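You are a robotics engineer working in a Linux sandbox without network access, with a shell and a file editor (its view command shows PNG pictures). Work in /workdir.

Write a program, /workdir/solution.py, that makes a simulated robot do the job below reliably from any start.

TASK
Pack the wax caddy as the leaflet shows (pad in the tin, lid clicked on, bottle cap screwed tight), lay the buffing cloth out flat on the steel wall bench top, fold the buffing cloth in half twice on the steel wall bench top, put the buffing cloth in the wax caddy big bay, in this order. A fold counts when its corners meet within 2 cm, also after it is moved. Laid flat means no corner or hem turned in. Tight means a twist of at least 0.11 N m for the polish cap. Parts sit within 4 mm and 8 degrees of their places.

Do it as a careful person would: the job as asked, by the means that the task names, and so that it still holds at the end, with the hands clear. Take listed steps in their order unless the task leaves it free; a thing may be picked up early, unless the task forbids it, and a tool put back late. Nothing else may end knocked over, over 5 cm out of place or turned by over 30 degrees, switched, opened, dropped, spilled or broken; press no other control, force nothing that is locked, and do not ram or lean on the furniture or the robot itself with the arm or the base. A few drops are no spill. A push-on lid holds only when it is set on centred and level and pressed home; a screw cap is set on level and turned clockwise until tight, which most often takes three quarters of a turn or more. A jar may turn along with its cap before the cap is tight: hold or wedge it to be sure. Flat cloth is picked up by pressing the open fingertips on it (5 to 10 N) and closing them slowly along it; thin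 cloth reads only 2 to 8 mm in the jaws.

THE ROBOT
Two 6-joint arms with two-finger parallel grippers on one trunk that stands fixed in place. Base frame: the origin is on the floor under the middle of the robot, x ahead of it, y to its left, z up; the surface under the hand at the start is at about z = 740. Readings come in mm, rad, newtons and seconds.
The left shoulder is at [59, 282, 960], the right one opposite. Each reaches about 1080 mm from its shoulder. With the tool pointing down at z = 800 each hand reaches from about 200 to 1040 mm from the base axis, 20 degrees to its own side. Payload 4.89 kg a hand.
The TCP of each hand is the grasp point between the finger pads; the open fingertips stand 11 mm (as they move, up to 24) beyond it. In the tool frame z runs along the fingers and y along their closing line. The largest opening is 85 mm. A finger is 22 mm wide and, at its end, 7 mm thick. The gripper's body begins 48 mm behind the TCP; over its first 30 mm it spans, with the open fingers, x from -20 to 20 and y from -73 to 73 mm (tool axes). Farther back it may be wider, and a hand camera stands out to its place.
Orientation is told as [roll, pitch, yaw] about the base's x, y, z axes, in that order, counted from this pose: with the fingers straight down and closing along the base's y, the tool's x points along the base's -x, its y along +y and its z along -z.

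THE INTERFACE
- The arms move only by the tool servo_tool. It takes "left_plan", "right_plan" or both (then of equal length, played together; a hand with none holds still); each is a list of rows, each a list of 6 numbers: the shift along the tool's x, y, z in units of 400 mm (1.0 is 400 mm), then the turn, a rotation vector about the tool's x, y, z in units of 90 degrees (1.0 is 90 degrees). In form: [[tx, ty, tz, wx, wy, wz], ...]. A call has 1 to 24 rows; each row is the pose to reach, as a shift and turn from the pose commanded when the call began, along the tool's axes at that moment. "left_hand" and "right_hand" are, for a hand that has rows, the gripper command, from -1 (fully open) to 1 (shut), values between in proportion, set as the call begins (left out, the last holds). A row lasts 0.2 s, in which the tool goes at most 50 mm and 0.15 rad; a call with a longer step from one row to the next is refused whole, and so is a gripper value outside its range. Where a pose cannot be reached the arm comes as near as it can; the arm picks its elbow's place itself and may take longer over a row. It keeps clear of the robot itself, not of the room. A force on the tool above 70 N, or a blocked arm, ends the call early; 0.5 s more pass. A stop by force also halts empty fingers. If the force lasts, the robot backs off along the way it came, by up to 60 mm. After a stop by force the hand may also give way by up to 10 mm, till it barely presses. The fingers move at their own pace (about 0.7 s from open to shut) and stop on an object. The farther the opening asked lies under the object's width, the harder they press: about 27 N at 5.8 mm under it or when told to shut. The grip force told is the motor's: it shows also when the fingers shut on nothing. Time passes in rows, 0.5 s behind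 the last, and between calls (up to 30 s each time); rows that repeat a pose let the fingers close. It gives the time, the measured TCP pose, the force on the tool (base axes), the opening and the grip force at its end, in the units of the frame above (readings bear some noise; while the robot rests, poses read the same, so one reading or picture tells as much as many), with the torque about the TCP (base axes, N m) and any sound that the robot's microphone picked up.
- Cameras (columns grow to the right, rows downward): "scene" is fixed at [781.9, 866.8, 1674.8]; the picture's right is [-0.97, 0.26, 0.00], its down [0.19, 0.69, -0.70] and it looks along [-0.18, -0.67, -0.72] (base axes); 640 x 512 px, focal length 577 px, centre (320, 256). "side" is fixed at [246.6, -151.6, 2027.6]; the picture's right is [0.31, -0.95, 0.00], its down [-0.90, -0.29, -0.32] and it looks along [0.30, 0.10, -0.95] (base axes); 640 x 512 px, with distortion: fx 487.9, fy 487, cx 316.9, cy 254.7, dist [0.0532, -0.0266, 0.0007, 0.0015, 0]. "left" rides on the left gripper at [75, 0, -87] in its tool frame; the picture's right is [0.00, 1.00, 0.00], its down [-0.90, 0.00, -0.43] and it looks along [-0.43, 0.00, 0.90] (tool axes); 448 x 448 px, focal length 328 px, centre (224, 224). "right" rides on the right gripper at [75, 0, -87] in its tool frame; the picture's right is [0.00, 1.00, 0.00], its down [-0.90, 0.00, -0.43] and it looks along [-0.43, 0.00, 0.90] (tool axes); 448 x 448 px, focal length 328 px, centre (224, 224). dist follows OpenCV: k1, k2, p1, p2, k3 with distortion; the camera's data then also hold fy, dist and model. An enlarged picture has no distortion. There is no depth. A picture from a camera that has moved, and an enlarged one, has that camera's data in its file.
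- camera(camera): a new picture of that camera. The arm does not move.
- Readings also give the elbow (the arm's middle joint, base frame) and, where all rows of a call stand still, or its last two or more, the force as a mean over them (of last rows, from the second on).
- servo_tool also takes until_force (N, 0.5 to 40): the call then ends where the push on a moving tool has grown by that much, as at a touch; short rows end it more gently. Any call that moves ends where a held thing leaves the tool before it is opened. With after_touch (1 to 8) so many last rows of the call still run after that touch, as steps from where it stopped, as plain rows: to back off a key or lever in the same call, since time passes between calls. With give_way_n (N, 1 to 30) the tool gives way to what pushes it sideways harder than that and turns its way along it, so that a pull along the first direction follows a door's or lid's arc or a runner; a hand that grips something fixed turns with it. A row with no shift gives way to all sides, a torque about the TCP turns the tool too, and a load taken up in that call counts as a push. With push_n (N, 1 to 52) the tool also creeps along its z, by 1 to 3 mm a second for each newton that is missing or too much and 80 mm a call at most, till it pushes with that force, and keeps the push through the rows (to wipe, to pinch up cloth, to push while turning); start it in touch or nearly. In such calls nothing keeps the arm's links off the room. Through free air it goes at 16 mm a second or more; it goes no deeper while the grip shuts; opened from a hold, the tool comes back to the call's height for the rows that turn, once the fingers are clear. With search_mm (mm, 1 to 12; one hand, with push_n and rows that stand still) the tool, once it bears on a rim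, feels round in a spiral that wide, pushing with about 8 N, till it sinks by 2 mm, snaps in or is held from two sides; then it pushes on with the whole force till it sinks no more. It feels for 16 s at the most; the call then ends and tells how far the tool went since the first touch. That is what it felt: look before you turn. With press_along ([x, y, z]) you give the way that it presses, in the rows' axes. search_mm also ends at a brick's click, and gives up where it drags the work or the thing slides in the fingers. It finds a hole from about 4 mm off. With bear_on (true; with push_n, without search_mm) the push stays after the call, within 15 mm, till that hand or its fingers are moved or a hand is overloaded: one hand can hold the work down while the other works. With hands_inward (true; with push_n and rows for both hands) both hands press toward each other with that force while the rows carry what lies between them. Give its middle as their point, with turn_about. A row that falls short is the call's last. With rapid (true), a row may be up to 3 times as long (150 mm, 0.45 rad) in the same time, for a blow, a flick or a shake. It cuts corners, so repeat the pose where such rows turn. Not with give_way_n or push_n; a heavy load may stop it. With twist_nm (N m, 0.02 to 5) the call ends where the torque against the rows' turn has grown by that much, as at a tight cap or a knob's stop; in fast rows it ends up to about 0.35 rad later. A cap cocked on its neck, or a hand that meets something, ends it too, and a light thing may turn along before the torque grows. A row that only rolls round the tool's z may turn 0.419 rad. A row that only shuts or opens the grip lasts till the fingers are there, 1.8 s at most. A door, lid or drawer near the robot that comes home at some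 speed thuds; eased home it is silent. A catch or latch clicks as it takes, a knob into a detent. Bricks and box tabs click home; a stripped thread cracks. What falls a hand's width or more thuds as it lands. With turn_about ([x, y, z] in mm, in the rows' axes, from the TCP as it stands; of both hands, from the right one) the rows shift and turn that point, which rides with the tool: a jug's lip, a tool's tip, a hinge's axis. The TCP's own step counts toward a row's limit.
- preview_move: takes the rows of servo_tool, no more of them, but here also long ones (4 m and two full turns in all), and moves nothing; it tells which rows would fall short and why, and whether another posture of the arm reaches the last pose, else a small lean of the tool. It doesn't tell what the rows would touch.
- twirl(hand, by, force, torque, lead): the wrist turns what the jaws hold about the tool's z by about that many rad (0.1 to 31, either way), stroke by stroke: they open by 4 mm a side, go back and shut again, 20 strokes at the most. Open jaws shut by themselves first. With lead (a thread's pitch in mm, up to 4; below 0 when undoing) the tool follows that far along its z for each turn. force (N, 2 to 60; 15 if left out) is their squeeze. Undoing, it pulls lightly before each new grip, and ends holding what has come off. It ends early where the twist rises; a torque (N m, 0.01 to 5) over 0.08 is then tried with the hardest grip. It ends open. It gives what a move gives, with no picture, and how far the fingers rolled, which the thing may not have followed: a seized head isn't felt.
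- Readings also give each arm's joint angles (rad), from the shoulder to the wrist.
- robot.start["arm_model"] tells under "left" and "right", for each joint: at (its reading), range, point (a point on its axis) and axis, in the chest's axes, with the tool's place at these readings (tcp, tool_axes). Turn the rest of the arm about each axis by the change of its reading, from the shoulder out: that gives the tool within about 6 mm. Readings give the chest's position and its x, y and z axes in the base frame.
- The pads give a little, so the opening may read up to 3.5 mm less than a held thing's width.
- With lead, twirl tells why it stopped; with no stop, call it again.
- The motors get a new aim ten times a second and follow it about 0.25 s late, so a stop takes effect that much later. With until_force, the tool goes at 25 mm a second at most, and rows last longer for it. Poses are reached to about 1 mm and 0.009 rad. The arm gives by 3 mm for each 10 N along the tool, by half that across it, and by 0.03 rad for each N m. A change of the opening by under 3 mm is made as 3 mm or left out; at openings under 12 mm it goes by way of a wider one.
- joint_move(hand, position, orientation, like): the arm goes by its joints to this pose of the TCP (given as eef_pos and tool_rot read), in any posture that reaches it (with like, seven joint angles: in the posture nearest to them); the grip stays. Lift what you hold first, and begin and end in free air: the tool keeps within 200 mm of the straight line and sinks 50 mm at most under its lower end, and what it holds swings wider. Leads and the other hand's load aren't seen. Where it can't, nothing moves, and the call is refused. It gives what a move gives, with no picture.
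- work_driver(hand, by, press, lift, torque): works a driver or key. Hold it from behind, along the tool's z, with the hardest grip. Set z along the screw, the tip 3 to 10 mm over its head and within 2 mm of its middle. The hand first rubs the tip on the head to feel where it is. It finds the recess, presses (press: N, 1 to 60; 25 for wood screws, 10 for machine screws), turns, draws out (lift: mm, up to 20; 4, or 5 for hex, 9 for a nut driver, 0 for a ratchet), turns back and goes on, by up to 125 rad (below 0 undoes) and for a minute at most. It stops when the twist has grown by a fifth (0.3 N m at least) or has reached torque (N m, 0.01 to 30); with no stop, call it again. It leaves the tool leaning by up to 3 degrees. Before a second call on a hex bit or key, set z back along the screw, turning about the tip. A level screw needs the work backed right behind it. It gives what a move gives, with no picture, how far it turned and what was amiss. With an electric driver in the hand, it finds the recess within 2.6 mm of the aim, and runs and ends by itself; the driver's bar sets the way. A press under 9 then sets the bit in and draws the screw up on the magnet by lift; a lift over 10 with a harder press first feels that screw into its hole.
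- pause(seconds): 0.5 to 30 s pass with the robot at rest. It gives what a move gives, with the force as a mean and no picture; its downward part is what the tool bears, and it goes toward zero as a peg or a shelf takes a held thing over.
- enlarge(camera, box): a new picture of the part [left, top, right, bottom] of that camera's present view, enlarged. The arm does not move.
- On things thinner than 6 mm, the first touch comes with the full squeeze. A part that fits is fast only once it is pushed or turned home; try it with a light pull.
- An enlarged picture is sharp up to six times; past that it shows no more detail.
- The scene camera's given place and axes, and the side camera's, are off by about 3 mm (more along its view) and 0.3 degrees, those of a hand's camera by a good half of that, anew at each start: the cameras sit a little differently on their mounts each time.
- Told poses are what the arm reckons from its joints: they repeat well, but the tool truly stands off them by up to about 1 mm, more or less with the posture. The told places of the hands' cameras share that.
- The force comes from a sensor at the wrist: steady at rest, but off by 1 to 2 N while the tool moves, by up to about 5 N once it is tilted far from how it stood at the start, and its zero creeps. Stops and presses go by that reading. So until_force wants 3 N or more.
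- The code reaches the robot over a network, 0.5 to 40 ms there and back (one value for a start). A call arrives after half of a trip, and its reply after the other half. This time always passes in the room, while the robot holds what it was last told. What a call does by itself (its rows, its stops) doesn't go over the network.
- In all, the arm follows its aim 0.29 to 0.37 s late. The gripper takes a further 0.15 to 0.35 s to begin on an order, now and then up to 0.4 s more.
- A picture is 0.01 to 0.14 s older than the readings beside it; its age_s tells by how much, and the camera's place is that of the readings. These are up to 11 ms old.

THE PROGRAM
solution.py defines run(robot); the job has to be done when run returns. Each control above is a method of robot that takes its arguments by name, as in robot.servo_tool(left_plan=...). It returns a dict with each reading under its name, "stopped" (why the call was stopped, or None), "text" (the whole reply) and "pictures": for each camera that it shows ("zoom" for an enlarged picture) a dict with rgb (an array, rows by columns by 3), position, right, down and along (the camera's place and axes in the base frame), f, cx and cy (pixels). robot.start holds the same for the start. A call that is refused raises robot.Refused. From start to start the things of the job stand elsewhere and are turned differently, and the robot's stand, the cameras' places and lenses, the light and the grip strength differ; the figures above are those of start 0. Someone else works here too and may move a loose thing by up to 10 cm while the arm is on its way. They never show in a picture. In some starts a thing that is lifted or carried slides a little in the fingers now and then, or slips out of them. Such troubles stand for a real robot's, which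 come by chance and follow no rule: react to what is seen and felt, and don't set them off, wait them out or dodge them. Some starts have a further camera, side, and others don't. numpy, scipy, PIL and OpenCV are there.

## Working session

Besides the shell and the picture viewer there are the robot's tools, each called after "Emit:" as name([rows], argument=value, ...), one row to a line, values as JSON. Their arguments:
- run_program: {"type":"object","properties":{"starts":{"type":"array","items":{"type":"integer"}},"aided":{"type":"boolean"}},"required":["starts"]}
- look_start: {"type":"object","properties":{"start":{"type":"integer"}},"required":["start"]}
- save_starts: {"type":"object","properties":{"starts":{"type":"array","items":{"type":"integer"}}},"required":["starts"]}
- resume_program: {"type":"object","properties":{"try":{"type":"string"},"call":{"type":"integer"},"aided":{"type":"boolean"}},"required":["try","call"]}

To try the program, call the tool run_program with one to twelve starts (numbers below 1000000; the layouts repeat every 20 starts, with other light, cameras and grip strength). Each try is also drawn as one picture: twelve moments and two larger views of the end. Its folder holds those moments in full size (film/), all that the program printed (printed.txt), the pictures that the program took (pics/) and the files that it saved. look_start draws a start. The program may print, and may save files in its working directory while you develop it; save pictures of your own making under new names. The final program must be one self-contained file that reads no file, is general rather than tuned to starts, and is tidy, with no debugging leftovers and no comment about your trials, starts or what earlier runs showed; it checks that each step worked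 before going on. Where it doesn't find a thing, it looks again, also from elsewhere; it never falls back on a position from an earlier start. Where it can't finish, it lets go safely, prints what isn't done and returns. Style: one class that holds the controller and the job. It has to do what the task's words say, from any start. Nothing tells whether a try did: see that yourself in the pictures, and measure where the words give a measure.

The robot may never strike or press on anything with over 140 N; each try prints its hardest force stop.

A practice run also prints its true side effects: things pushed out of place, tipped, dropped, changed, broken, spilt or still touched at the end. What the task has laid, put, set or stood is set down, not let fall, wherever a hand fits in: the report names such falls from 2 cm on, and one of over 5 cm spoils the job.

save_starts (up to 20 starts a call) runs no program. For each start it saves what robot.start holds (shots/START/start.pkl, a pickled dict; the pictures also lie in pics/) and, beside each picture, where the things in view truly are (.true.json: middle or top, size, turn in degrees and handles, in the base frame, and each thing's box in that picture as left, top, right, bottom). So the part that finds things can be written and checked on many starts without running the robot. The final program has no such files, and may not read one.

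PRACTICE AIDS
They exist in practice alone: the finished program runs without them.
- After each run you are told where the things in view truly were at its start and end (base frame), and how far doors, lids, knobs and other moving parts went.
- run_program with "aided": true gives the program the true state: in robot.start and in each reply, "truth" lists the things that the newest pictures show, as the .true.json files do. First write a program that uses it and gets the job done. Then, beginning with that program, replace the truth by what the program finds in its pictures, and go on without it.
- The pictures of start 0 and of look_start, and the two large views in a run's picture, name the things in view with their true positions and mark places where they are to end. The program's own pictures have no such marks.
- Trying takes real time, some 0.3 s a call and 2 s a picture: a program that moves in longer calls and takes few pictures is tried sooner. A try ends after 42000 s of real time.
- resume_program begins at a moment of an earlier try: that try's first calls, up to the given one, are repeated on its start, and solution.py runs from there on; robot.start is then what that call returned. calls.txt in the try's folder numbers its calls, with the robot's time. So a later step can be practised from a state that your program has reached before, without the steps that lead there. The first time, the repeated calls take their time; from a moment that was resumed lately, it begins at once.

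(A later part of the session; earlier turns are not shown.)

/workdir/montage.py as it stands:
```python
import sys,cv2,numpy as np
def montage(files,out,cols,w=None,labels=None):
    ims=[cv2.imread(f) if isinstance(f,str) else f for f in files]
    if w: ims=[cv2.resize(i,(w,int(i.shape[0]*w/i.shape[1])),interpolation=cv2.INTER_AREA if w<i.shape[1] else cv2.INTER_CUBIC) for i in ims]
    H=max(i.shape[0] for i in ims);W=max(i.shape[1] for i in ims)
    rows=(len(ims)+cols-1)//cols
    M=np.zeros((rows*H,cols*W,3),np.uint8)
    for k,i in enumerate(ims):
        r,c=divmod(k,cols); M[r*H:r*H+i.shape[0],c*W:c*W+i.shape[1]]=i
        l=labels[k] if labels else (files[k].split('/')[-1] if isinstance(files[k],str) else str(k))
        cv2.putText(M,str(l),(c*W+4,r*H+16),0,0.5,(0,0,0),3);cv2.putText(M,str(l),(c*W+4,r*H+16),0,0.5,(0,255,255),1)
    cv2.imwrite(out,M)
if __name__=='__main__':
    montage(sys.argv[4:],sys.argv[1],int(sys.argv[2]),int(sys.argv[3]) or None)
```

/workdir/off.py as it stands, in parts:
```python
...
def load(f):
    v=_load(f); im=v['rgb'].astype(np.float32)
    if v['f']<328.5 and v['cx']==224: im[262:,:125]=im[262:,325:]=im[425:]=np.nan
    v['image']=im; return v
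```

Emit:
run_program(starts=[152,153,154,155,156,157,158,159,160,161,162,163], aided=false)

```text
start 152: the program ran to its end; ended at 1018 s after 641 calls; force stops 0; side effects: none; picture: runs/058_start152/film.png
truly, at the start (base frame, mm): paste wax tin middle [504.0, 243.0, 759.0], turned -33.0 degrees; polish bottle middle [634.0, 72.0, 784.0], turned -168.0 degrees; detail brush middle [578.0, 231.0, 778.0], turned 54.0 degrees; applicator pad middle [687.0, -42.0, 748.0], turned 147.0 degrees; wax tin lid middle [533.0, -160.0, 752.0], turned 23.0 degrees; polish cap middle [523.0, 24.0, 748.0], turned -83.0 degrees; buffing cloth middle [779.0, 271.0, 755.0], its own corners [[820.0, 312.0, 741.0], [888.0, 264.0, 761.0], [696.0, 204.0, 742.0], [711.0, 327.0, 741.0]], 30% lying open; steel wall bench top top [680.0, -95.0, 740.0], turned -90.0 degrees; wax caddy big bay top [691.0, -430.0, 744.0], turned -90.0 degrees; wax caddy middle [730.0, -430.0, 755.0], turned -90.0 degrees; leaflet middle [909.0, -89.0, 873.0], turned -89.0 degrees
truly, at the end (base frame, mm): paste wax tin middle [842.0, -361.0, 763.0], turned 58.0 degrees; polish bottle middle [841.0, -439.0, 788.0], turned 167.0 degrees; detail brush middle [841.0, -505.0, 782.0], turned 54.0 degrees; applicator pad middle [843.0, -360.0, 786.0], turned -62.0 degrees; wax tin lid middle [842.0, -361.0, 786.0], turned 159.0 degrees; polish cap middle [841.0, -439.0, 831.0], turned -51.0 degrees; buffing cloth middle [481.0, 2.0, 745.0], its own corners [[342.0, 149.0, 741.0], [567.0, 74.0, 742.0], [618.0, -138.0, 747.0], [356.0, -124.0, 741.0]], 85% lying open; steel wall bench top top [680.0, -95.0, 740.0], turned -90.0 degrees; wax caddy big bay top [691.0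, -430.0, 744.0], turned -90.0 degrees
The tin is packed.
The pad is packed.
The lid is packed.
The bottle is packed.
The cap is packed.
The brush is packed.
The cloth lies 30% open.
The cloth lies 32% open.
The cloth was shaken out by one corner.
The cloth lies 25% open.
The cloth lies 26% open.
The cloth was shaken out by one corner.
The cloth lies 24% open.
The cloth was shaken out by one corner.
The cloth lies 22% open.
The cloth lies 21% open.
The cloth was shaken out by one corner.
The cloth lies 29% open.
The cloth was shaken out by one corner.
The cloth lies 26% open.
The cloth was shaken out by one corner.
The cloth lies 26% open.
The cloth was laid down from two holds 165 mm apart.
The cloth lies 34% open.
The cloth was shaken out by one corner.
The cloth lies 27% open.
The cloth lies 28% open.
The cloth was laid down from two holds 270 mm apart.
The cloth lies 33% open.
The cloth lies 34% open.
The cloth was laid down from two holds 166 mm apart.
The cloth lies 60% open.
The cloth was shaken out by one corner.
The cloth lies 33% open.
The cloth lies 31% open.
The cloth was laid down from two holds 244 mm apart.
The cloth lies 52% open.
The cloth was laid down from two holds 272 mm apart.
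The cloth lies 65% open.
The cloth was laid down from two holds 204 mm apart.
Stopped, as the cloth could not be laid flat. Not done: lay the cloth flat and fold it twice; put the cloth in the bay.

start 153: the program ran to its end; ended at 617 s after 393 calls; force stops 0; side effects: none; picture: runs/058_start153/film.png
truly, at the start (base frame, mm): paste wax tin middle [456.0, -11.0, 759.0], turned -91.0 degrees; polish bottle middle [615.0, 4.0, 784.0], turned -109.0 degrees; detail brush middle [616.0, 484.0, 778.0], turned 80.0 degrees; applicator pad middle [602.0, 265.0, 748.0], turned -20.0 degrees; wax tin lid middle [512.0, 79.0, 752.0], turned 156.0 degrees; polish cap middle [733.0, 83.0, 748.0], turned 71.0 degrees; buffing cloth middle [810.0, 313.0, 755.0], its own corners [[852.0, 398.0, 741.0], [908.0, 325.0, 759.0], [739.0, 238.0, 741.0], [780.0, 383.0, 742.0]], 30% lying open; steel wall bench top top [680.0, -45.0, 740.0], turned -90.0 degrees; wax caddy big bay top [691.0, -380.0, 744.0], turned -90.0 degrees; wax caddy middle [730.0, -380.0, 755.0], turned -90.0 degrees; leaflet middle [934.0, -34.0, 873.0], turned -92.0 degrees
truly, at the end (base frame, mm): paste wax tin middle [836.0, -316.0, 763.0], turned 43.0 degrees; polish bottle middle [838.0, -393.0, 788.0], turned -127.0 degrees; detail brush middle [837.0, -458.0, 782.0], turned 79.0 degrees; applicator pad middle [835.0, -317.0, 786.0], turned 117.0 degrees; wax tin lid middle [836.0, -316.0, 786.0], turned -68.0 degrees; polish cap middle [838.0, -393.0, 831.0], turned 110.0 degrees; buffing cloth middle [687.0, -377.0, 750.0], its own corners [[611.0, -306.0, 745.0], [620.0, -315.0, 754.0], [621.0, -306.0, 748.0], [612.0, -306.0, 747.0]], 25% lying open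; steel wall bench top top [680.0, -45.0, 740.0], turned -90.0 degrees; wax caddy big bay top [688.0, -383.0, 744.0], turned -90.0 degrees
The tin is packed.
The pad is packed.
The lid is packed.
The bottle is packed.
The cap is packed.
The brush is packed.
The cloth lies 29% open.
The cloth was shaken out by one corner.
The cloth lies 31% open.
The cloth was laid down from two holds 348 mm apart.
The cloth lies 60% open.
The cloth was laid down from two holds 206 mm apart.
The cloth lies 88% open.
The cloth lies 99% open.
The folded cloth measures 150 by 153 mm.
The job is done.

start 154: the program ran to its end; ended at 616 s after 379 calls; force stops 0; side effects: none; picture: runs/058_start154/film.png
truly, at the start (base frame, mm): paste wax tin middle [571.0, 426.0, 759.0], turned -66.0 degrees; polish bottle middle [370.0, 212.0, 784.0], turned 7.0 degrees; detail brush middle [482.0, 69.0, 778.0], turned 33.0 degrees; applicator pad middle [529.0, 209.0, 748.0], turned -163.0 degrees; wax tin lid middle [528.0, -43.0, 752.0], turned 34.0 degrees; polish cap middle [417.0, 120.0, 748.0], turned -172.0 degrees; buffing cloth middle [697.0, 314.0, 754.0], its own corners [[730.0, 356.0, 741.0], [790.0, 302.0, 760.0], [607.0, 227.0, 741.0], [675.0, 401.0, 741.0]], 32% lying open; steel wall bench top top [580.0, -45.0, 740.0], turned -90.0 degrees; wax caddy big bay top [591.0, -380.0, 744.0], turned -90.0 degrees; leaflet middle [782.0, -26.0, 873.0], turned -90.0 degrees; wax caddy middle [630.0, -380.0, 755.0], turned -90.0 degrees
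truly, at the end (base frame, mm): paste wax tin middle [738.0, -316.0, 763.0], turned 108.0 degrees; polish bottle middle [738.0, -394.0, 788.0], turned -15.0 degrees; detail brush middle [737.0, -459.0, 782.0], turned 34.0 degrees; applicator pad middle [736.0, -317.0, 786.0], turned -86.0 degrees; wax tin lid middle [738.0, -316.0, 786.0], turned -175.0 degrees; polish cap middle [738.0, -394.0, 831.0], turned 179.0 degrees; buffing cloth middle [585.0, -379.0, 751.0], its own corners [[511.0, -307.0, 745.0], [519.0, -315.0, 753.0], [521.0, -303.0, 751.0], [515.0, -306.0, 749.0]], 24% lying open; steel wall bench top top [580.0, -45.0, 740.0], turned -90.0 degrees; wax caddy big bay top [589.0, -382.0, 744.0], turned -91.0 degrees; wing nut middle [510.0, 770.0, 750.0], turned -90.0 degrees; wax caddy middle [628.0, -382.0, 755.0], turned -91.0 degrees; air cleaner lid middle [590.0, 800.0, 746.0], turned -90.0 degrees
The tin is packed.
The pad is packed.
The lid is packed.
The bottle is packed.
The cap is packed.
The brush is packed.
The cloth lies 31% open.
The cloth was shaken out by one corner.
The cloth lies 36% open.
The cloth was laid down from two holds 351 mm apart.
The cloth lies 65% open.
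The cloth was laid down from two holds 205 mm apart.
The cloth lies 88% open.
The cloth lies 100% open.
The folded cloth measures 152 by 152 mm.
The job is done.

start 155: the program ran to its end; ended at 612 s after 394 calls; force stops 0; side effects: none; picture: runs/058_start155/film.png
truly, at the start (base frame, mm): paste wax tin middle [357.0, 237.0, 759.0], turned 71.0 degrees; polish bottle middle [529.0, -103.0, 784.0], turned 155.0 degrees; detail brush middle [600.0, 249.0, 778.0], turned -139.0 degrees; applicator pad middle [598.0, -201.0, 748.0], turned -73.0 degrees; wax tin lid middle [634.0, 73.0, 752.0], turned -75.0 degrees; polish cap middle [471.0, 186.0, 748.0], turned 110.0 degrees; buffing cloth middle [832.0, 261.0, 754.0], its own corners [[864.0, 307.0, 741.0], [932.0, 271.0, 755.0], [759.0, 172.0, 742.0], [762.0, 339.0, 741.0]], 34% lying open; steel wall bench top top [680.0, -95.0, 740.0], turned -90.0 degrees; wax caddy big bay top [691.0, -430.0, 744.0], turned -90.0 degrees; wax caddy middle [730.0, -430.0, 755.0], turned -90.0 degrees
truly, at the end (base frame, mm): paste wax tin middle [841.0, -365.0, 763.0], turned -148.0 degrees; polish bottle middle [842.0, -441.0, 788.0], turned 104.0 degrees; detail brush middle [841.0, -506.0, 782.0], turned -141.0 degrees; applicator pad middle [841.0, -366.0, 786.0], turned 64.0 degrees; wax tin lid middle [841.0, -365.0, 786.0], turned 60.0 degrees; polish cap middle [842.0, -441.0, 831.0], turned -153.0 degrees; buffing cloth middle [693.0, -428.0, 751.0], its own corners [[624.0, -353.0, 746.0], [627.0, -364.0, 752.0], [631.0, -354.0, 749.0], [624.0, -351.0, 748.0]], 24% lying open; steel wall bench top top [680.0, -95.0, 740.0], turned -90.0 degrees; wax caddy big bay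 top [692.0, -431.0, 744.0], turned -90.0 degrees
The tin is packed.
The pad is packed.
The lid is packed.
The bottle is packed.
The cap is packed.
The brush is packed.
The cloth lies 34% open.
The cloth was shaken out by one corner.
The cloth lies 33% open.
The cloth was laid down from two holds 294 mm apart.
The cloth lies 76% open.
The cloth was laid down from two holds 206 mm apart.
The cloth lies 93% open.
The cloth lies 98% open.
The folded cloth measures 151 by 152 mm.
The job is done.

start 156: the program ran to its end; ended at 655 s after 427 calls; force stops 0; side effects: none; picture: runs/058_start156/film.png
truly, at the start (base frame, mm): paste wax tin middle [390.0, 90.0, 759.0], turned -141.0 degrees; polish bottle middle [397.0, 353.0, 784.0], turned -170.0 degrees; detail brush middle [406.0, 175.0, 778.0], turned -149.0 degrees; applicator pad middle [581.0, 107.0, 748.0], turned -98.0 degrees; wax tin lid middle [497.0, 33.0, 752.0], turned 34.0 degrees; polish cap middle [483.0, 145.0, 748.0], turned -101.0 degrees; buffing cloth middle [722.0, 420.0, 756.0], its own corners [[801.0, 490.0, 741.0], [815.0, 385.0, 758.0], [606.0, 362.0, 741.0], [727.0, 507.0, 741.0]], 31% lying open; steel wall bench top top [580.0, 5.0, 740.0], turned -90.0 degrees; wax caddy big bay top [591.0, -330.0, 744.0], turned -90.0 degrees; wax caddy middle [630.0, -330.0, 755.0], turned -90.0 degrees; leaflet middle [805.0, 26.0, 873.0], turned -92.0 degrees
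truly, at the end (base frame, mm): paste wax tin middle [737.0, -268.0, 763.0], turned 5.0 degrees; polish bottle middle [735.0, -345.0, 788.0], turned 148.0 degrees; detail brush middle [734.0, -412.0, 782.0], turned -147.0 degrees; applicator pad middle [736.0, -269.0, 786.0], turned 46.0 degrees; wax tin lid middle [737.0, -268.0, 786.0], turned 169.0 degrees; polish cap middle [735.0, -345.0, 831.0], turned -102.0 degrees; buffing cloth middle [580.0, -342.0, 750.0], its own corners [[507.0, -270.0, 747.0], [506.0, -272.0, 745.0], [508.0, -284.0, 750.0], [511.0, -270.0, 748.0]], 25% lying open; steel wall bench top top [580.0, 5.0, 740.0], turned -90.0 degrees; wax caddy big bay top [588.0, -332.0, 744.0], turned -92.0 degrees; wax caddy middle [627.0, -333.0, 755.0], turned -92.0 degrees; wing nut middle [510.0, 820.0, 750.0], turned -90.0 degrees
The tin is packed.
The pad is packed.
The lid is packed.
The bottle is packed.
The cap is packed.
The brush is packed.
The cloth lies 31% open.
The cloth was shaken out by one corner.
The cloth lies 40% open.
The cloth was laid down from two holds 361 mm apart.
The cloth lies 61% open.
The cloth was laid down from two holds 205 mm apart.
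The cloth lies 89% open.
The cloth lies 95% open.
The cloth lies 98% open.
The cloth lies 95% open.
The cloth lies 101% open.
The folded cloth measures 152 by 154 mm.
The job is done.

start 157: the program ran to its end; ended at 116 s after 149 calls; force stops 0; side effects: none; picture: runs/058_start157/film.png
truly, at the start (base frame, mm): paste wax tin middle [315.0, 226.0, 759.0], turned -13.0 degrees; polish bottle middle [381.0, 89.0, 784.0], turned -30.0 degrees; detail brush middle [553.0, -55.0, 778.0], turned 151.0 degrees; applicator pad middle [484.0, 33.0, 748.0], turned 39.0 degrees; wax tin lid middle [482.0, 159.0, 752.0], turned 117.0 degrees; polish cap middle [477.0, 271.0, 748.0], turned -117.0 degrees; buffing cloth middle [750.0, 304.0, 754.0], its own corners [[784.0, 355.0, 741.0], [851.0, 304.0, 755.0], [657.0, 223.0, 741.0], [699.0, 378.0, 741.0]], 31% lying open; steel wall bench top top [580.0, -45.0, 740.0], turned -90.0 degrees; wax caddy big bay top [591.0, -380.0, 744.0], turned -90.0 degrees; wax caddy middle [630.0, -380.0, 755.0], turned -90.0 degrees; leaflet middle [859.0, 15.0, 873.0], turned -95.0 degrees
truly, at the end (base frame, mm): paste wax tin middle [236.0, 191.0, 759.0], turned -14.0 degrees; polish bottle middle [381.0, 89.0, 784.0], turned -30.0 degrees; detail brush middle [553.0, -55.0, 778.0], turned 151.0 degrees; applicator pad middle [484.0, 33.0, 748.0], turned 39.0 degrees; wax tin lid middle [482.0, 159.0, 752.0], turned 117.0 degrees; polish cap middle [477.0, 271.0, 748.0], turned -117.0 degrees; buffing cloth middle [750.0, 304.0, 754.0], its own corners [[784.0, 355.0, 741.0], [851.0, 304.0, 755.0], [657.0, 223.0, 741.0], [699.0, 378.0, 741.0]], 31% lying open; steel wall bench top top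 [580.0, -45.0, 740.0], turned -90.0 degrees; wax caddy big bay top [591.0, -380.0, 744.0], turned -90.0 degrees; wax caddy middle [630.0, -380.0, 755.0], turned -90.0 degrees
Stopped, as the tin could not be found or picked up. Not done: pack the caddy; lay the cloth flat and fold it twice; put the cloth in the bay.

start 158: the program ran to its end; ended at 788 s after 506 calls; force stops 0; side effects: none; picture: runs/058_start158/film.png
truly, at the start (base frame, mm): paste wax tin middle [320.0, 237.0, 759.0], turned 85.0 degrees; polish bottle middle [487.0, 449.0, 784.0], turned -90.0 degrees; detail brush middle [359.0, 311.0, 778.0], turned 103.0 degrees; applicator pad middle [695.0, 40.0, 748.0], turned -94.0 degrees; wax tin lid middle [352.0, -2.0, 752.0], turned -88.0 degrees; polish cap middle [461.0, -25.0, 748.0], turned 28.0 degrees; buffing cloth middle [647.0, 357.0, 755.0], its own corners [[679.0, 415.0, 741.0], [747.0, 368.0, 759.0], [571.0, 273.0, 741.0], [628.0, 433.0, 748.0]], 31% lying open; steel wall bench top top [580.0, 5.0, 740.0], turned -90.0 degrees; wax caddy big bay top [591.0, -330.0, 744.0], turned -90.0 degrees; wax caddy middle [630.0, -330.0, 755.0], turned -90.0 degrees; leaflet middle [860.0, 94.0, 873.0], turned -86.0 degrees
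truly, at the end (base frame, mm): paste wax tin middle [739.0, -263.0, 763.0], turned -124.0 degrees; polish bottle middle [741.0, -341.0, 788.0], turned -87.0 degrees; detail brush middle [740.0, -406.0, 782.0], turned 101.0 degrees; applicator pad middle [739.0, -263.0, 786.0], turned -18.0 degrees; wax tin lid middle [739.0, -263.0, 786.0], turned 48.0 degrees; polish cap middle [741.0, -341.0, 831.0], turned 78.0 degrees; buffing cloth middle [584.0, -332.0, 752.0], its own corners [[508.0, -272.0, 745.0], [517.0, -262.0, 751.0], [519.0, -252.0, 748.0], [507.0, -275.0, 747.0]], 25% lying open; steel wall bench top top [580.0, 5.0, 740.0], turned -90.0 degrees; wax caddy big bay top [592.0, -330.0, 744.0], turned -90.0 degrees; wax caddy middle [631.0, -330.0, 755.0], turned -90.0 degrees; wing nut middle [510.0, 820.0, 750.0], turned -90.0 degrees
The tin is packed.
The pad is packed.
The lid is packed.
The bottle is packed.
The cap is packed.
The brush is packed.
The cloth lies 30% open.
The cloth was shaken out by one corner.
The cloth lies 26% open.
The cloth was shaken out by one corner.
The cloth lies 26% open.
The cloth lies 25% open.
The cloth was laid down from two holds 276 mm apart.
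The cloth lies 44% open.
The cloth was laid down from two holds 205 mm apart.
The cloth lies 70% open.
The cloth was laid down from two holds 205 mm apart.
The cloth lies 68% open.
The cloth lies 70% open.
The cloth was laid down from two holds 197 mm apart.
The cloth lies 93% open.
The cloth lies 96% open.
The cloth lies 98% open.
The folded cloth measures 157 by 154 mm.
The job is done.

start 159: the program ran to its end; ended at 596 s after 371 calls; force stops 0; side effects: none; picture: runs/058_start159/film.png
truly, at the start (base frame, mm): paste wax tin middle [517.0, 154.0, 759.0], turned 170.0 degrees; polish bottle middle [335.0, 163.0, 784.0], turned 176.0 degrees; detail brush middle [423.0, 234.0, 778.0], turned 117.0 degrees; applicator pad middle [672.0, 44.0, 748.0], turned -36.0 degrees; wax tin lid middle [581.0, -56.0, 752.0], turned 124.0 degrees; polish cap middle [535.0, 450.0, 748.0], turned -15.0 degrees; buffing cloth middle [708.0, 355.0, 755.0], its own corners [[755.0, 401.0, 741.0], [800.0, 330.0, 763.0], [601.0, 277.0, 741.0], [707.0, 441.0, 741.0]], 31% lying open; steel wall bench top top [580.0, -45.0, 740.0], turned -90.0 degrees; wax caddy big bay top [591.0, -380.0, 744.0], turned -90.0 degrees; wax caddy middle [630.0, -380.0, 755.0], turned -90.0 degrees; leaflet middle [838.0, 11.0, 873.0], turned -95.0 degrees
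truly, at the end (base frame, mm): paste wax tin middle [736.0, -306.0, 763.0], turned -56.0 degrees; polish bottle middle [736.0, -387.0, 788.0], turned 159.0 degrees; detail brush middle [734.0, -451.0, 782.0], turned 117.0 degrees; applicator pad middle [736.0, -305.0, 786.0], turned 54.0 degrees; wax tin lid middle [736.0, -306.0, 786.0], turned -100.0 degrees; polish cap middle [736.0, -387.0, 831.0], turned 26.0 degrees; buffing cloth middle [585.0, -372.0, 751.0], its own corners [[513.0, -301.0, 747.0], [515.0, -303.0, 745.0], [515.0, -308.0, 750.0], [521.0, -295.0, 748.0]], 24% lying open; steel wall bench top top [580.0, -45.0, 740.0], turned -90.0 degrees; wax caddy big bay top [586.0, -376.0, 744.0], turned -90.0 degrees; wing nut middle [510.0, 770.0, 750.0], turned -90.0 degrees; wax caddy middle [625.0, -376.0, 755.0], turned -90.0 degrees; tall head nut middle [510.0, 830.0, 754.0], turned -90.0 degrees; air cleaner lid middle [590.0, 800.0, 746.0], turned -90.0 degrees
The tin is packed.
The pad is packed.
The lid is packed.
The bottle is packed.
The cap is packed.
The brush is packed.
The cloth lies 31% open.
The cloth was shaken out by one corner.
The cloth lies 32% open.
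The cloth was laid down from two holds 291 mm apart.
The cloth lies 63% open.
The cloth was laid down from two holds 225 mm apart.
The cloth lies 77% open.
The cloth lies 98% open.
The folded cloth measures 153 by 154 mm.
The job is done.

start 160: the program ran to its end; ended at 693 s after 438 calls; force stops 0; side effects: none; picture: runs/058_start160/film.png
truly, at the start (base frame, mm): paste wax tin middle [597.0, 390.0, 759.0], turned 129.0 degrees; polish bottle middle [530.0, 265.0, 784.0], turned 117.0 degrees; detail brush middle [672.0, 163.0, 778.0], turned -102.0 degrees; applicator pad middle [622.0, -25.0, 748.0], turned 128.0 degrees; wax tin lid middle [555.0, 167.0, 752.0], turned 110.0 degrees; polish cap middle [729.0, 4.0, 748.0], turned -41.0 degrees; buffing cloth middle [817.0, 313.0, 755.0], its own corners [[843.0, 354.0, 741.0], [905.0, 299.0, 758.0], [734.0, 218.0, 742.0], [780.0, 389.0, 741.0]], 30% lying open; steel wall bench top top [680.0, -45.0, 740.0], turned -90.0 degrees; wax caddy big bay top [691.0, -380.0, 744.0], turned -90.0 degrees; wax caddy middle [730.0, -380.0, 755.0], turned -90.0 degrees; leaflet middle [936.0, -19.0, 873.0], turned -93.0 degrees
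truly, at the end (base frame, mm): paste wax tin middle [840.0, -311.0, 763.0], turned -93.0 degrees; polish bottle middle [840.0, -388.0, 788.0], turned 93.0 degrees; detail brush middle [840.0, -455.0, 782.0], turned -101.0 degrees; applicator pad middle [840.0, -313.0, 786.0], turned -101.0 degrees; wax tin lid middle [840.0, -311.0, 786.0], turned -170.0 degrees; polish cap middle [840.0, -388.0, 831.0], turned -10.0 degrees; buffing cloth middle [689.0, -378.0, 750.0], its own corners [[613.0, -310.0, 746.0], [614.0, -310.0, 745.0], [617.0, -319.0, 756.0], [624.0, -303.0, 751.0]], 25% lying open; steel wall bench top top [680.0, -45.0, 740.0], turned -90.0 degrees; wax caddy big bay top [691.0, -380.0, 744.0], turned -90.0 degrees
The tin is packed.
The pad is packed.
The lid is packed.
The bottle is packed.
The cap is packed.
The brush is packed.
The cloth lies 31% open.
The cloth was shaken out by one corner.
The cloth lies 39% open.
The cloth was laid down from two holds 357 mm apart.
The cloth lies 66% open.
The cloth lies 64% open.
The cloth was laid down from two holds 328 mm apart.
The cloth lies 75% open.
The cloth was laid down from two holds 204 mm apart.
The cloth lies 96% open.
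The cloth lies 100% open.
The folded cloth measures 154 by 152 mm.
The job is done.

start 161: the program ran to its end; ended at 668 s after 407 calls; force stops 0; side effects: none; picture: runs/058_start161/film.png
truly, at the start (base frame, mm): paste wax tin middle [470.0, 152.0, 759.0], turned 173.0 degrees; polish bottle middle [583.0, 319.0, 784.0], turned 53.0 degrees; detail brush middle [505.0, 300.0, 778.0], turned 169.0 degrees; applicator pad middle [590.0, 191.0, 748.0], turned -29.0 degrees; wax tin lid middle [423.0, 361.0, 752.0], turned -121.0 degrees; polish cap middle [430.0, 280.0, 748.0], turned -138.0 degrees; buffing cloth middle [786.0, 321.0, 756.0], its own corners [[857.0, 378.0, 741.0], [867.0, 270.0, 757.0], [672.0, 303.0, 741.0], [789.0, 418.0, 741.0]], 31% lying open; steel wall bench top top [630.0, -45.0, 740.0], turned -90.0 degrees; wax caddy big bay top [641.0, -380.0, 744.0], turned -90.0 degrees; wax caddy middle [680.0, -380.0, 755.0], turned -90.0 degrees; leaflet middle [900.0, -16.0, 873.0], turned -89.0 degrees
truly, at the end (base frame, mm): paste wax tin middle [796.0, -308.0, 763.0], turned -51.0 degrees; polish bottle middle [795.0, -384.0, 788.0], turned 53.0 degrees; detail brush middle [796.0, -450.0, 782.0], turned 169.0 degrees; applicator pad middle [796.0, -310.0, 786.0], turned 110.0 degrees; wax tin lid middle [796.0, -308.0, 786.0], turned 15.0 degrees; polish cap middle [795.0, -384.0, 831.0], turned -142.0 degrees; buffing cloth middle [652.0, -366.0, 750.0], its own corners [[586.0, -286.0, 746.0], [592.0, -296.0, 750.0], [598.0, -284.0, 748.0], [588.0, -287.0, 748.0]], 25% lying open; steel wall bench top top [630.0, -45.0, 740.0], turned -90.0 degrees; wax caddy big bay top [647.0, -374.0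, 744.0], turned -90.0 degrees; wing nut middle [560.0, 770.0, 750.0], turned -90.0 degrees; wax caddy middle [686.0, -374.0, 755.0], turned -90.0 degrees; tall head nut middle [560.0, 830.0, 754.0], turned -90.0 degrees
The tin is packed.
The pad is packed.
The lid is packed.
The bottle is packed.
The cap is packed.
The brush is packed.
The cloth lies 31% open.
The cloth was shaken out by one corner.
The cloth lies 34% open.
The cloth was laid down from two holds 348 mm apart.
The cloth lies 66% open.
The cloth was laid down from two holds 205 mm apart.
The cloth lies 94% open.
The cloth lies 98% open.
The folded cloth measures 153 by 155 mm.
The job is done.

start 162: the program ran to its end; ended at 689 s after 458 calls; force stops 0; side effects: none; picture: runs/058_start162/film.png
truly, at the start (base frame, mm): paste wax tin middle [665.0, 128.0, 759.0], turned -11.0 degrees; polish bottle middle [497.0, 400.0, 784.0], turned 56.0 degrees; detail brush middle [474.0, 272.0, 778.0], turned 120.0 degrees; applicator pad middle [567.0, -28.0, 748.0], turned 129.0 degrees; wax tin lid middle [533.0, 161.0, 752.0], turned -38.0 degrees; polish cap middle [607.0, 279.0, 748.0], turned -63.0 degrees; buffing cloth middle [801.0, 382.0, 755.0], its own corners [[849.0, 439.0, 741.0], [905.0, 378.0, 760.0], [717.0, 321.0, 742.0], [752.0, 449.0, 741.0]], 30% lying open; steel wall bench top top [680.0, 5.0, 740.0], turned -90.0 degrees; wax caddy big bay top [691.0, -330.0, 744.0], turned -90.0 degrees; wax caddy middle [730.0, -330.0, 755.0], turned -90.0 degrees
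truly, at the end (base frame, mm): paste wax tin middle [839.0, -260.0, 763.0], turned 125.0 degrees; polish bottle middle [841.0, -339.0, 788.0], turned 23.0 degrees; detail brush middle [839.0, -405.0, 782.0], turned 121.0 degrees; applicator pad middle [840.0, -258.0, 786.0], turned -87.0 degrees; wax tin lid middle [839.0, -260.0, 786.0], turned 96.0 degrees; polish cap middle [841.0, -339.0, 831.0], turned -26.0 degrees; buffing cloth middle [689.0, -328.0, 751.0], its own corners [[613.0, -262.0, 746.0], [614.0, -260.0, 745.0], [620.0, -264.0, 753.0], [626.0, -250.0, 748.0]], 25% lying open; steel wall bench top top [680.0, 5.0, 740.0], turned -90.0 degrees; wax caddy big bay top [691.0, -330.0, 744.0], turned -90.0 degrees
The tin is packed.
The pad is packed.
The lid is packed.
The bottle is packed.
The cap is packed.
The brush is packed.
The cloth lies 30% open.
The cloth was shaken out by one corner.
The cloth lies 33% open.
The cloth was laid down from two holds 349 mm apart.
The cloth lies 72% open.
The cloth was laid down from two holds 204 mm apart.
The cloth lies 84% open.
The cloth lies 98% open.
The folded cloth measures 156 by 155 mm.
The job is done.

start 163: the program ran to its end; ended at 689 s after 420 calls; force stops 0; side effects: none; picture: runs/058_start163/film.png
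truly, at the start (base frame, mm): paste wax tin middle [344.0, -13.0, 759.0], turned -151.0 degrees; polish bottle middle [374.0, 242.0, 784.0], turned -1.0 degrees; detail brush middle [645.0, 124.0, 778.0], turned -98.0 degrees; applicator pad middle [719.0, 142.0, 748.0], turned -101.0 degrees; wax tin lid middle [513.0, -6.0, 752.0], turned -98.0 degrees; polish cap middle [614.0, 341.0, 748.0], turned 8.0 degrees; buffing cloth middle [750.0, 306.0, 755.0], its own corners [[789.0, 347.0, 741.0], [849.0, 297.0, 753.0], [647.0, 235.0, 741.0], [713.0, 392.0, 741.0]], 32% lying open; steel wall bench top top [630.0, -45.0, 740.0], turned -90.0 degrees; wax caddy big bay top [641.0, -380.0, 744.0], turned -90.0 degrees; wax caddy middle [680.0, -380.0, 755.0], turned -90.0 degrees; leaflet middle [908.0, 39.0, 873.0], turned -86.0 degrees
truly, at the end (base frame, mm): paste wax tin middle [783.0, -319.0, 763.0], turned -3.0 degrees; polish bottle middle [783.0, -397.0, 788.0], turned -26.0 degrees; detail brush middle [781.0, -461.0, 782.0], turned -100.0 degrees; applicator pad middle [782.0, -321.0, 786.0], turned 29.0 degrees; wax tin lid middle [783.0, -319.0, 786.0], turned 38.0 degrees; polish cap middle [783.0, -397.0, 831.0], turned 47.0 degrees; buffing cloth middle [630.0, -380.0, 752.0], its own corners [[553.0, -310.0, 745.0], [568.0, -313.0, 752.0], [571.0, -300.0, 747.0], [555.0, -313.0, 747.0]], 25% lying open; steel wall bench top top [630.0, -45.0, 740.0], turned -90.0 degrees; wax caddy big bay top [633.0, -384.0, 744.0], turned -91.0 degrees; wing nut middle [560.0, 770.0, 750.0], turned -90.0 degrees; wax caddy middle [672.0, -385.0, 755.0], turned -91.0 degrees; tall head nut middle [560.0, 830.0, 754.0], turned -90.0 degrees
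The tin is packed.
The pad is packed.
The lid is packed.
The bottle is packed.
The cap is packed.
The brush is packed.
The cloth lies 31% open.
The cloth was shaken out by one corner.
The cloth lies 35% open.
The cloth was laid down from two holds 338 mm apart.
The cloth lies 58% open.
The cloth was laid down from two holds 148 mm apart.
The cloth lies 69% open.
The cloth was laid down from two holds 205 mm apart.
The cloth lies 95% open.
The cloth lies 99% open.
The folded cloth measures 155 by 155 mm.
The job is done.
```

```bash
cd /workdir; ls -la --time-style=full-iso runs/058_start15[2-8]/printed.txt runs/058_start15[2-8]/film.png | cut -c30-; python3 - <<'E'
import numpy as np
C={153:[[611,-306,745],[620,-315,754],[621,-306,748],[612,-306,747]],154:[[511,-307,745],[519,-315,753],[521,-303,751],[515,-306,749]],155:[[624,-353,746],[627,-364,752],[631,-354,749],[624,-351,748]],156:[[507,-270,747],[506,-272,745],[508,-284,750],[511,-270,748]],158:[[508,-272,745],[517,-262,751],[519,-252,748],[507,-275,747]],159:[[513,-301,747],[515,-303,745],[515,-308,750],[521,-295,748]],160:[[613,-310,746],[614,-310,745],[617,-319,756],[624,-303,751]],161:[[586,-286,746],[592,-296,750],[598,-284,748],[588,-287,748]],162:[[613,-262,746],[614,-260,745],[620,-264,753],[626,-250,748]],163:[[553,-310,745],[568,-313,752],[571,-300,747],[555,-313,747]]}
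for k,v in C.items():
    v=np.array(v,float); print(k,'%.1f'%np.linalg.norm(v-v[:,None],axis=2).max(),'from mean %.1f'%np.linalg.norm(v-v.mean(0),axis=1).max())
E
```

```text
042 1970-01-01 00:00:00.000000000 +0000 runs/058_start152/film.png
377 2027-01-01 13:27:10.700020420 +0000 runs/058_start152/printed.txt
022 1970-01-01 00:00:00.000000000 +0000 runs/058_start153/film.png
448 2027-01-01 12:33:05.398242621 +0000 runs/058_start153/printed.txt
754 1970-01-01 00:00:00.000000000 +0000 runs/058_start154/film.png
449 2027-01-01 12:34:09.226239754 +0000 runs/058_start154/printed.txt
962 1970-01-01 00:00:00.000000000 +0000 runs/058_start155/film.png
448 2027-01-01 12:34:21.022239224 +0000 runs/058_start155/printed.txt
319 1970-01-01 00:00:00.000000000 +0000 runs/058_start156/film.png
524 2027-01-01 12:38:56.642226847 +0000 runs/058_start156/printed.txt
657 1970-01-01 00:00:00.000000000 +0000 runs/058_start157/film.png
143 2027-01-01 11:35:21.218398193 +0000 runs/058_start157/printed.txt
339 1970-01-01 00:00:00.000000000 +0000 runs/058_start158/film.png
744 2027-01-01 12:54:32.150184834 +0000 runs/058_start158/printed.txt
153 15.6 from mean 9.6
154 13.9 from mean 8.4
155 13.9 from mean 9.1
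156 14.5 from mean 10.3
158 26.0 from mean 14.7
159 14.5 from mean 8.4
160 18.2 from mean 10.7
161 13.6 from mean 8.2
162 17.8 from mean 11.9
163 20.7 from mean 12.9
```

```bash
cd /workdir
ls runs/058_start157/pics | grep png | tr '\n' ' '; awk '{print $1,$2,$4}' runs/058_start157/calls.txt | sed -n 20,80p | tr '\n' ';'
```

```text
000_left.png 000_right.png 000_scene.png 000_side.png 003_left.png 004_right.png 007_left.png 008_right.png 010_left.png 011_right.png 013_left.png 014_right.png 016_left.png 017_right.png 020_left.png 021_right.png 025_zoom.png 030_zoom.png 035_zoom.png 037_zoom.png 039_right.png 042_right.png 044_right.png 047_zoom.png 050_zoom.png 053_right.png 055_right.png 057_right.png 061_zoom.png 063_zoom.png 066_right.png 069_right.png 071_right.png 074_zoom.png 076_zoom.png 080_right.png 082_right.png 084_right.png 088_zoom.png 090_zoom.png 093_right.png 095_right.png 098_right.png 101_zoom.png 103_zoom.png 107_right.png 109_right.png 111_right.png 114_zoom.png 117_zoom.png 120_right.png 122_right.png 124_right.png 128_zoom.png 130_zoom.png 133_right.png 136_right.png 138_right.png 141_zoom.png 143_zoom.png 147_right.png 149_right.png 151_right.png 155_zoom.png 157_zoom.png 160_right.png 162_right.png 164_right.png 20 20.0 servo_tool;21 21.0 pause;22 21.0 enlarge;23 23.5 servo_tool;24 24.8 servo_tool;25 25.8 pause;26 25.8 enlarge;27 28.9 servo_tool;28 31.9 servo_tool;29 33.0 pause;30 33.0 enlarge;31 34.7 servo_tool;32 34.7 enlarge;33 36.6 servo_tool;34 36.6 camera;35 37.9 servo_tool;36 37.9 camera;37 39.4 servo_tool;38 39.4 camera;39 41.6 servo_tool;40 42.6 pause;41 42.6 enlarge;42 43.7 servo_tool;43 43.7 enlarge;44 44.6 servo_tool;45 46.3 servo_tool;46 46.3 camera;47 47.2 servo_tool;48 47.2 camera;49 48.0 servo_tool;50 48.1 camera;51 49.4 servo_tool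;52 50.4 pause;53 50.5 enlarge;54 51.5 servo_tool;55 51.6 enlarge;56 52.6 servo_tool;57 54.1 servo_tool;58 54.1 camera;59 55.0 servo_tool;60 55.0 camera;61 55.9 servo_tool;62 55.9 camera;63 57.5 servo_tool;64 58.5 pause;65 58.5 enlarge;66 59.4 servo_tool;67 59.4 enlarge;68 60.3 servo_tool;69 61.8 servo_tool;70 61.8 camera;71 62.7 servo_tool;72 62.7 camera;73 63.5 servo_tool;74 63.6 camera;75 65.1 servo_tool;76 66.2 pause;77 66.2 enlarge;78 67.0 servo_tool;79 67.1 enlarge;80 68.0 servo_tool;
```

View /workdir/runs/058_start157/film.png

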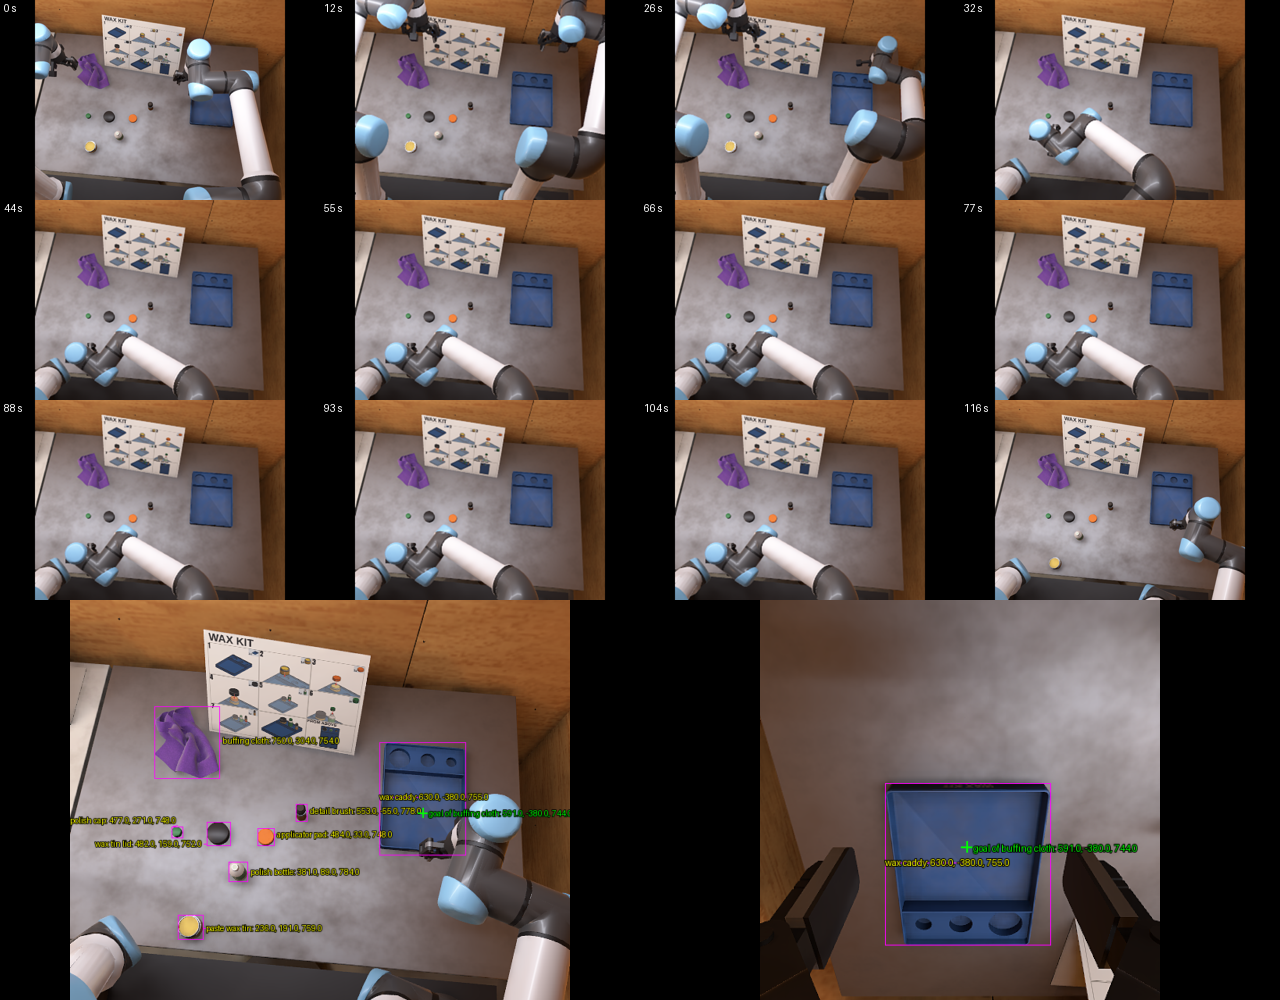

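```bash
cd /workdir; python3 - <<'E'
import json,numpy as np
from scipy.spatial.transform import Rotation as R
for n in '035 037 047 050 061 063 074 076'.split():
    d=json.load(open(f'runs/058_start157/pics/{n}_zoom.json')); y=np.array(d['right']); 
    yaw=np.arctan2(y[1],y[0])-np.pi/2; p=np.array(d['position']); tcp=p+np.array([75*np.cos(yaw),75*np.sin(yaw),-87])
    print(n,p,'yaw %.0f'%np.degrees(yaw),tcp.round())
E
python3 montage.py m1.png 4 340 runs/058_start157/pics/0{35,37,47,50}_zoom.png; grep -l "pick" runs/0[45]*/log.txt | head -3; grep -h "STOP.*'pick'" runs/0*/log.txt | cut -c1-250 | head -20
```

```text
035 [319.9 238.1 971.9] yaw -90 [320. 163. 885.]
037 [316.8 299.2 896. ] yaw -90 [317. 224. 809.]
047 [240.4 199.6 968.3] yaw -90 [240. 125. 881.]
050 [226.8 236.9 967.4] yaw -81 [238. 163. 880.]
061 [239.2 200.5 968.9] yaw -90 [239. 126. 882.]
063 [226.6 236.3 968.6] yaw -81 [238. 162. 882.]
074 [226.  237.2 963.6] yaw -81 [238. 163. 877.]
076 [226.  237.2 963.6] yaw -81 [238. 163. 877.]
runs/051_start93/log.txt
```

View /workdir/m1.png

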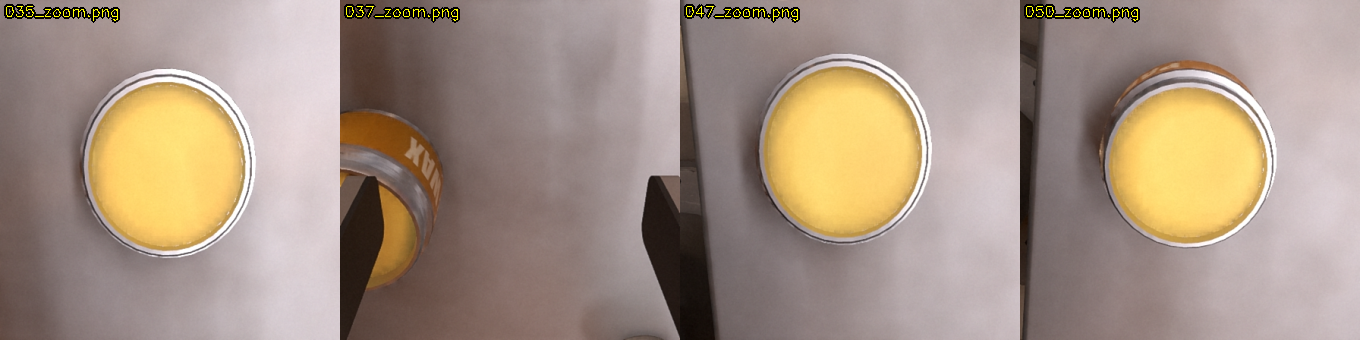

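```bash
cd /workdir; for s in 158 163 162 153; do ls runs/058_start$s/pics/*zoom.png | tail -12 | xargs -n1 basename | tr '\n' ' '; echo; done; F=""; for s in 158 163 162 153; do F="$F $(ls runs/058_start$s/pics/*zoom.png | tail -10 | sed -n '1,2p;5,7p;10p')"; done; python3 montage.py m1.png 6 290 $F; python3 montage.py m2.png 3 400 runs/056_start1{00,04,05,07,10,11}/p*peek_laid.png
```

```text
483_zoom.png 488_zoom.png 501_zoom.png 515_zoom.png 518_zoom.png 521_zoom.png 524_zoom.png 532_zoom.png 536_zoom.png 548_zoom.png 551_zoom.png 555_zoom.png 
392_zoom.png 397_zoom.png 410_zoom.png 424_zoom.png 427_zoom.png 430_zoom.png 433_zoom.png 442_zoom.png 446_zoom.png 458_zoom.png 461_zoom.png 465_zoom.png 
434_zoom.png 438_zoom.png 452_zoom.png 464_zoom.png 467_zoom.png 471_zoom.png 474_zoom.png 482_zoom.png 486_zoom.png 498_zoom.png 501_zoom.png 505_zoom.png 
367_zoom.png 372_zoom.png 385_zoom.png 398_zoom.png 401_zoom.png 404_zoom.png 407_zoom.png 416_zoom.png 420_zoom.png 432_zoom.png 435_zoom.png 439_zoom.png 
```

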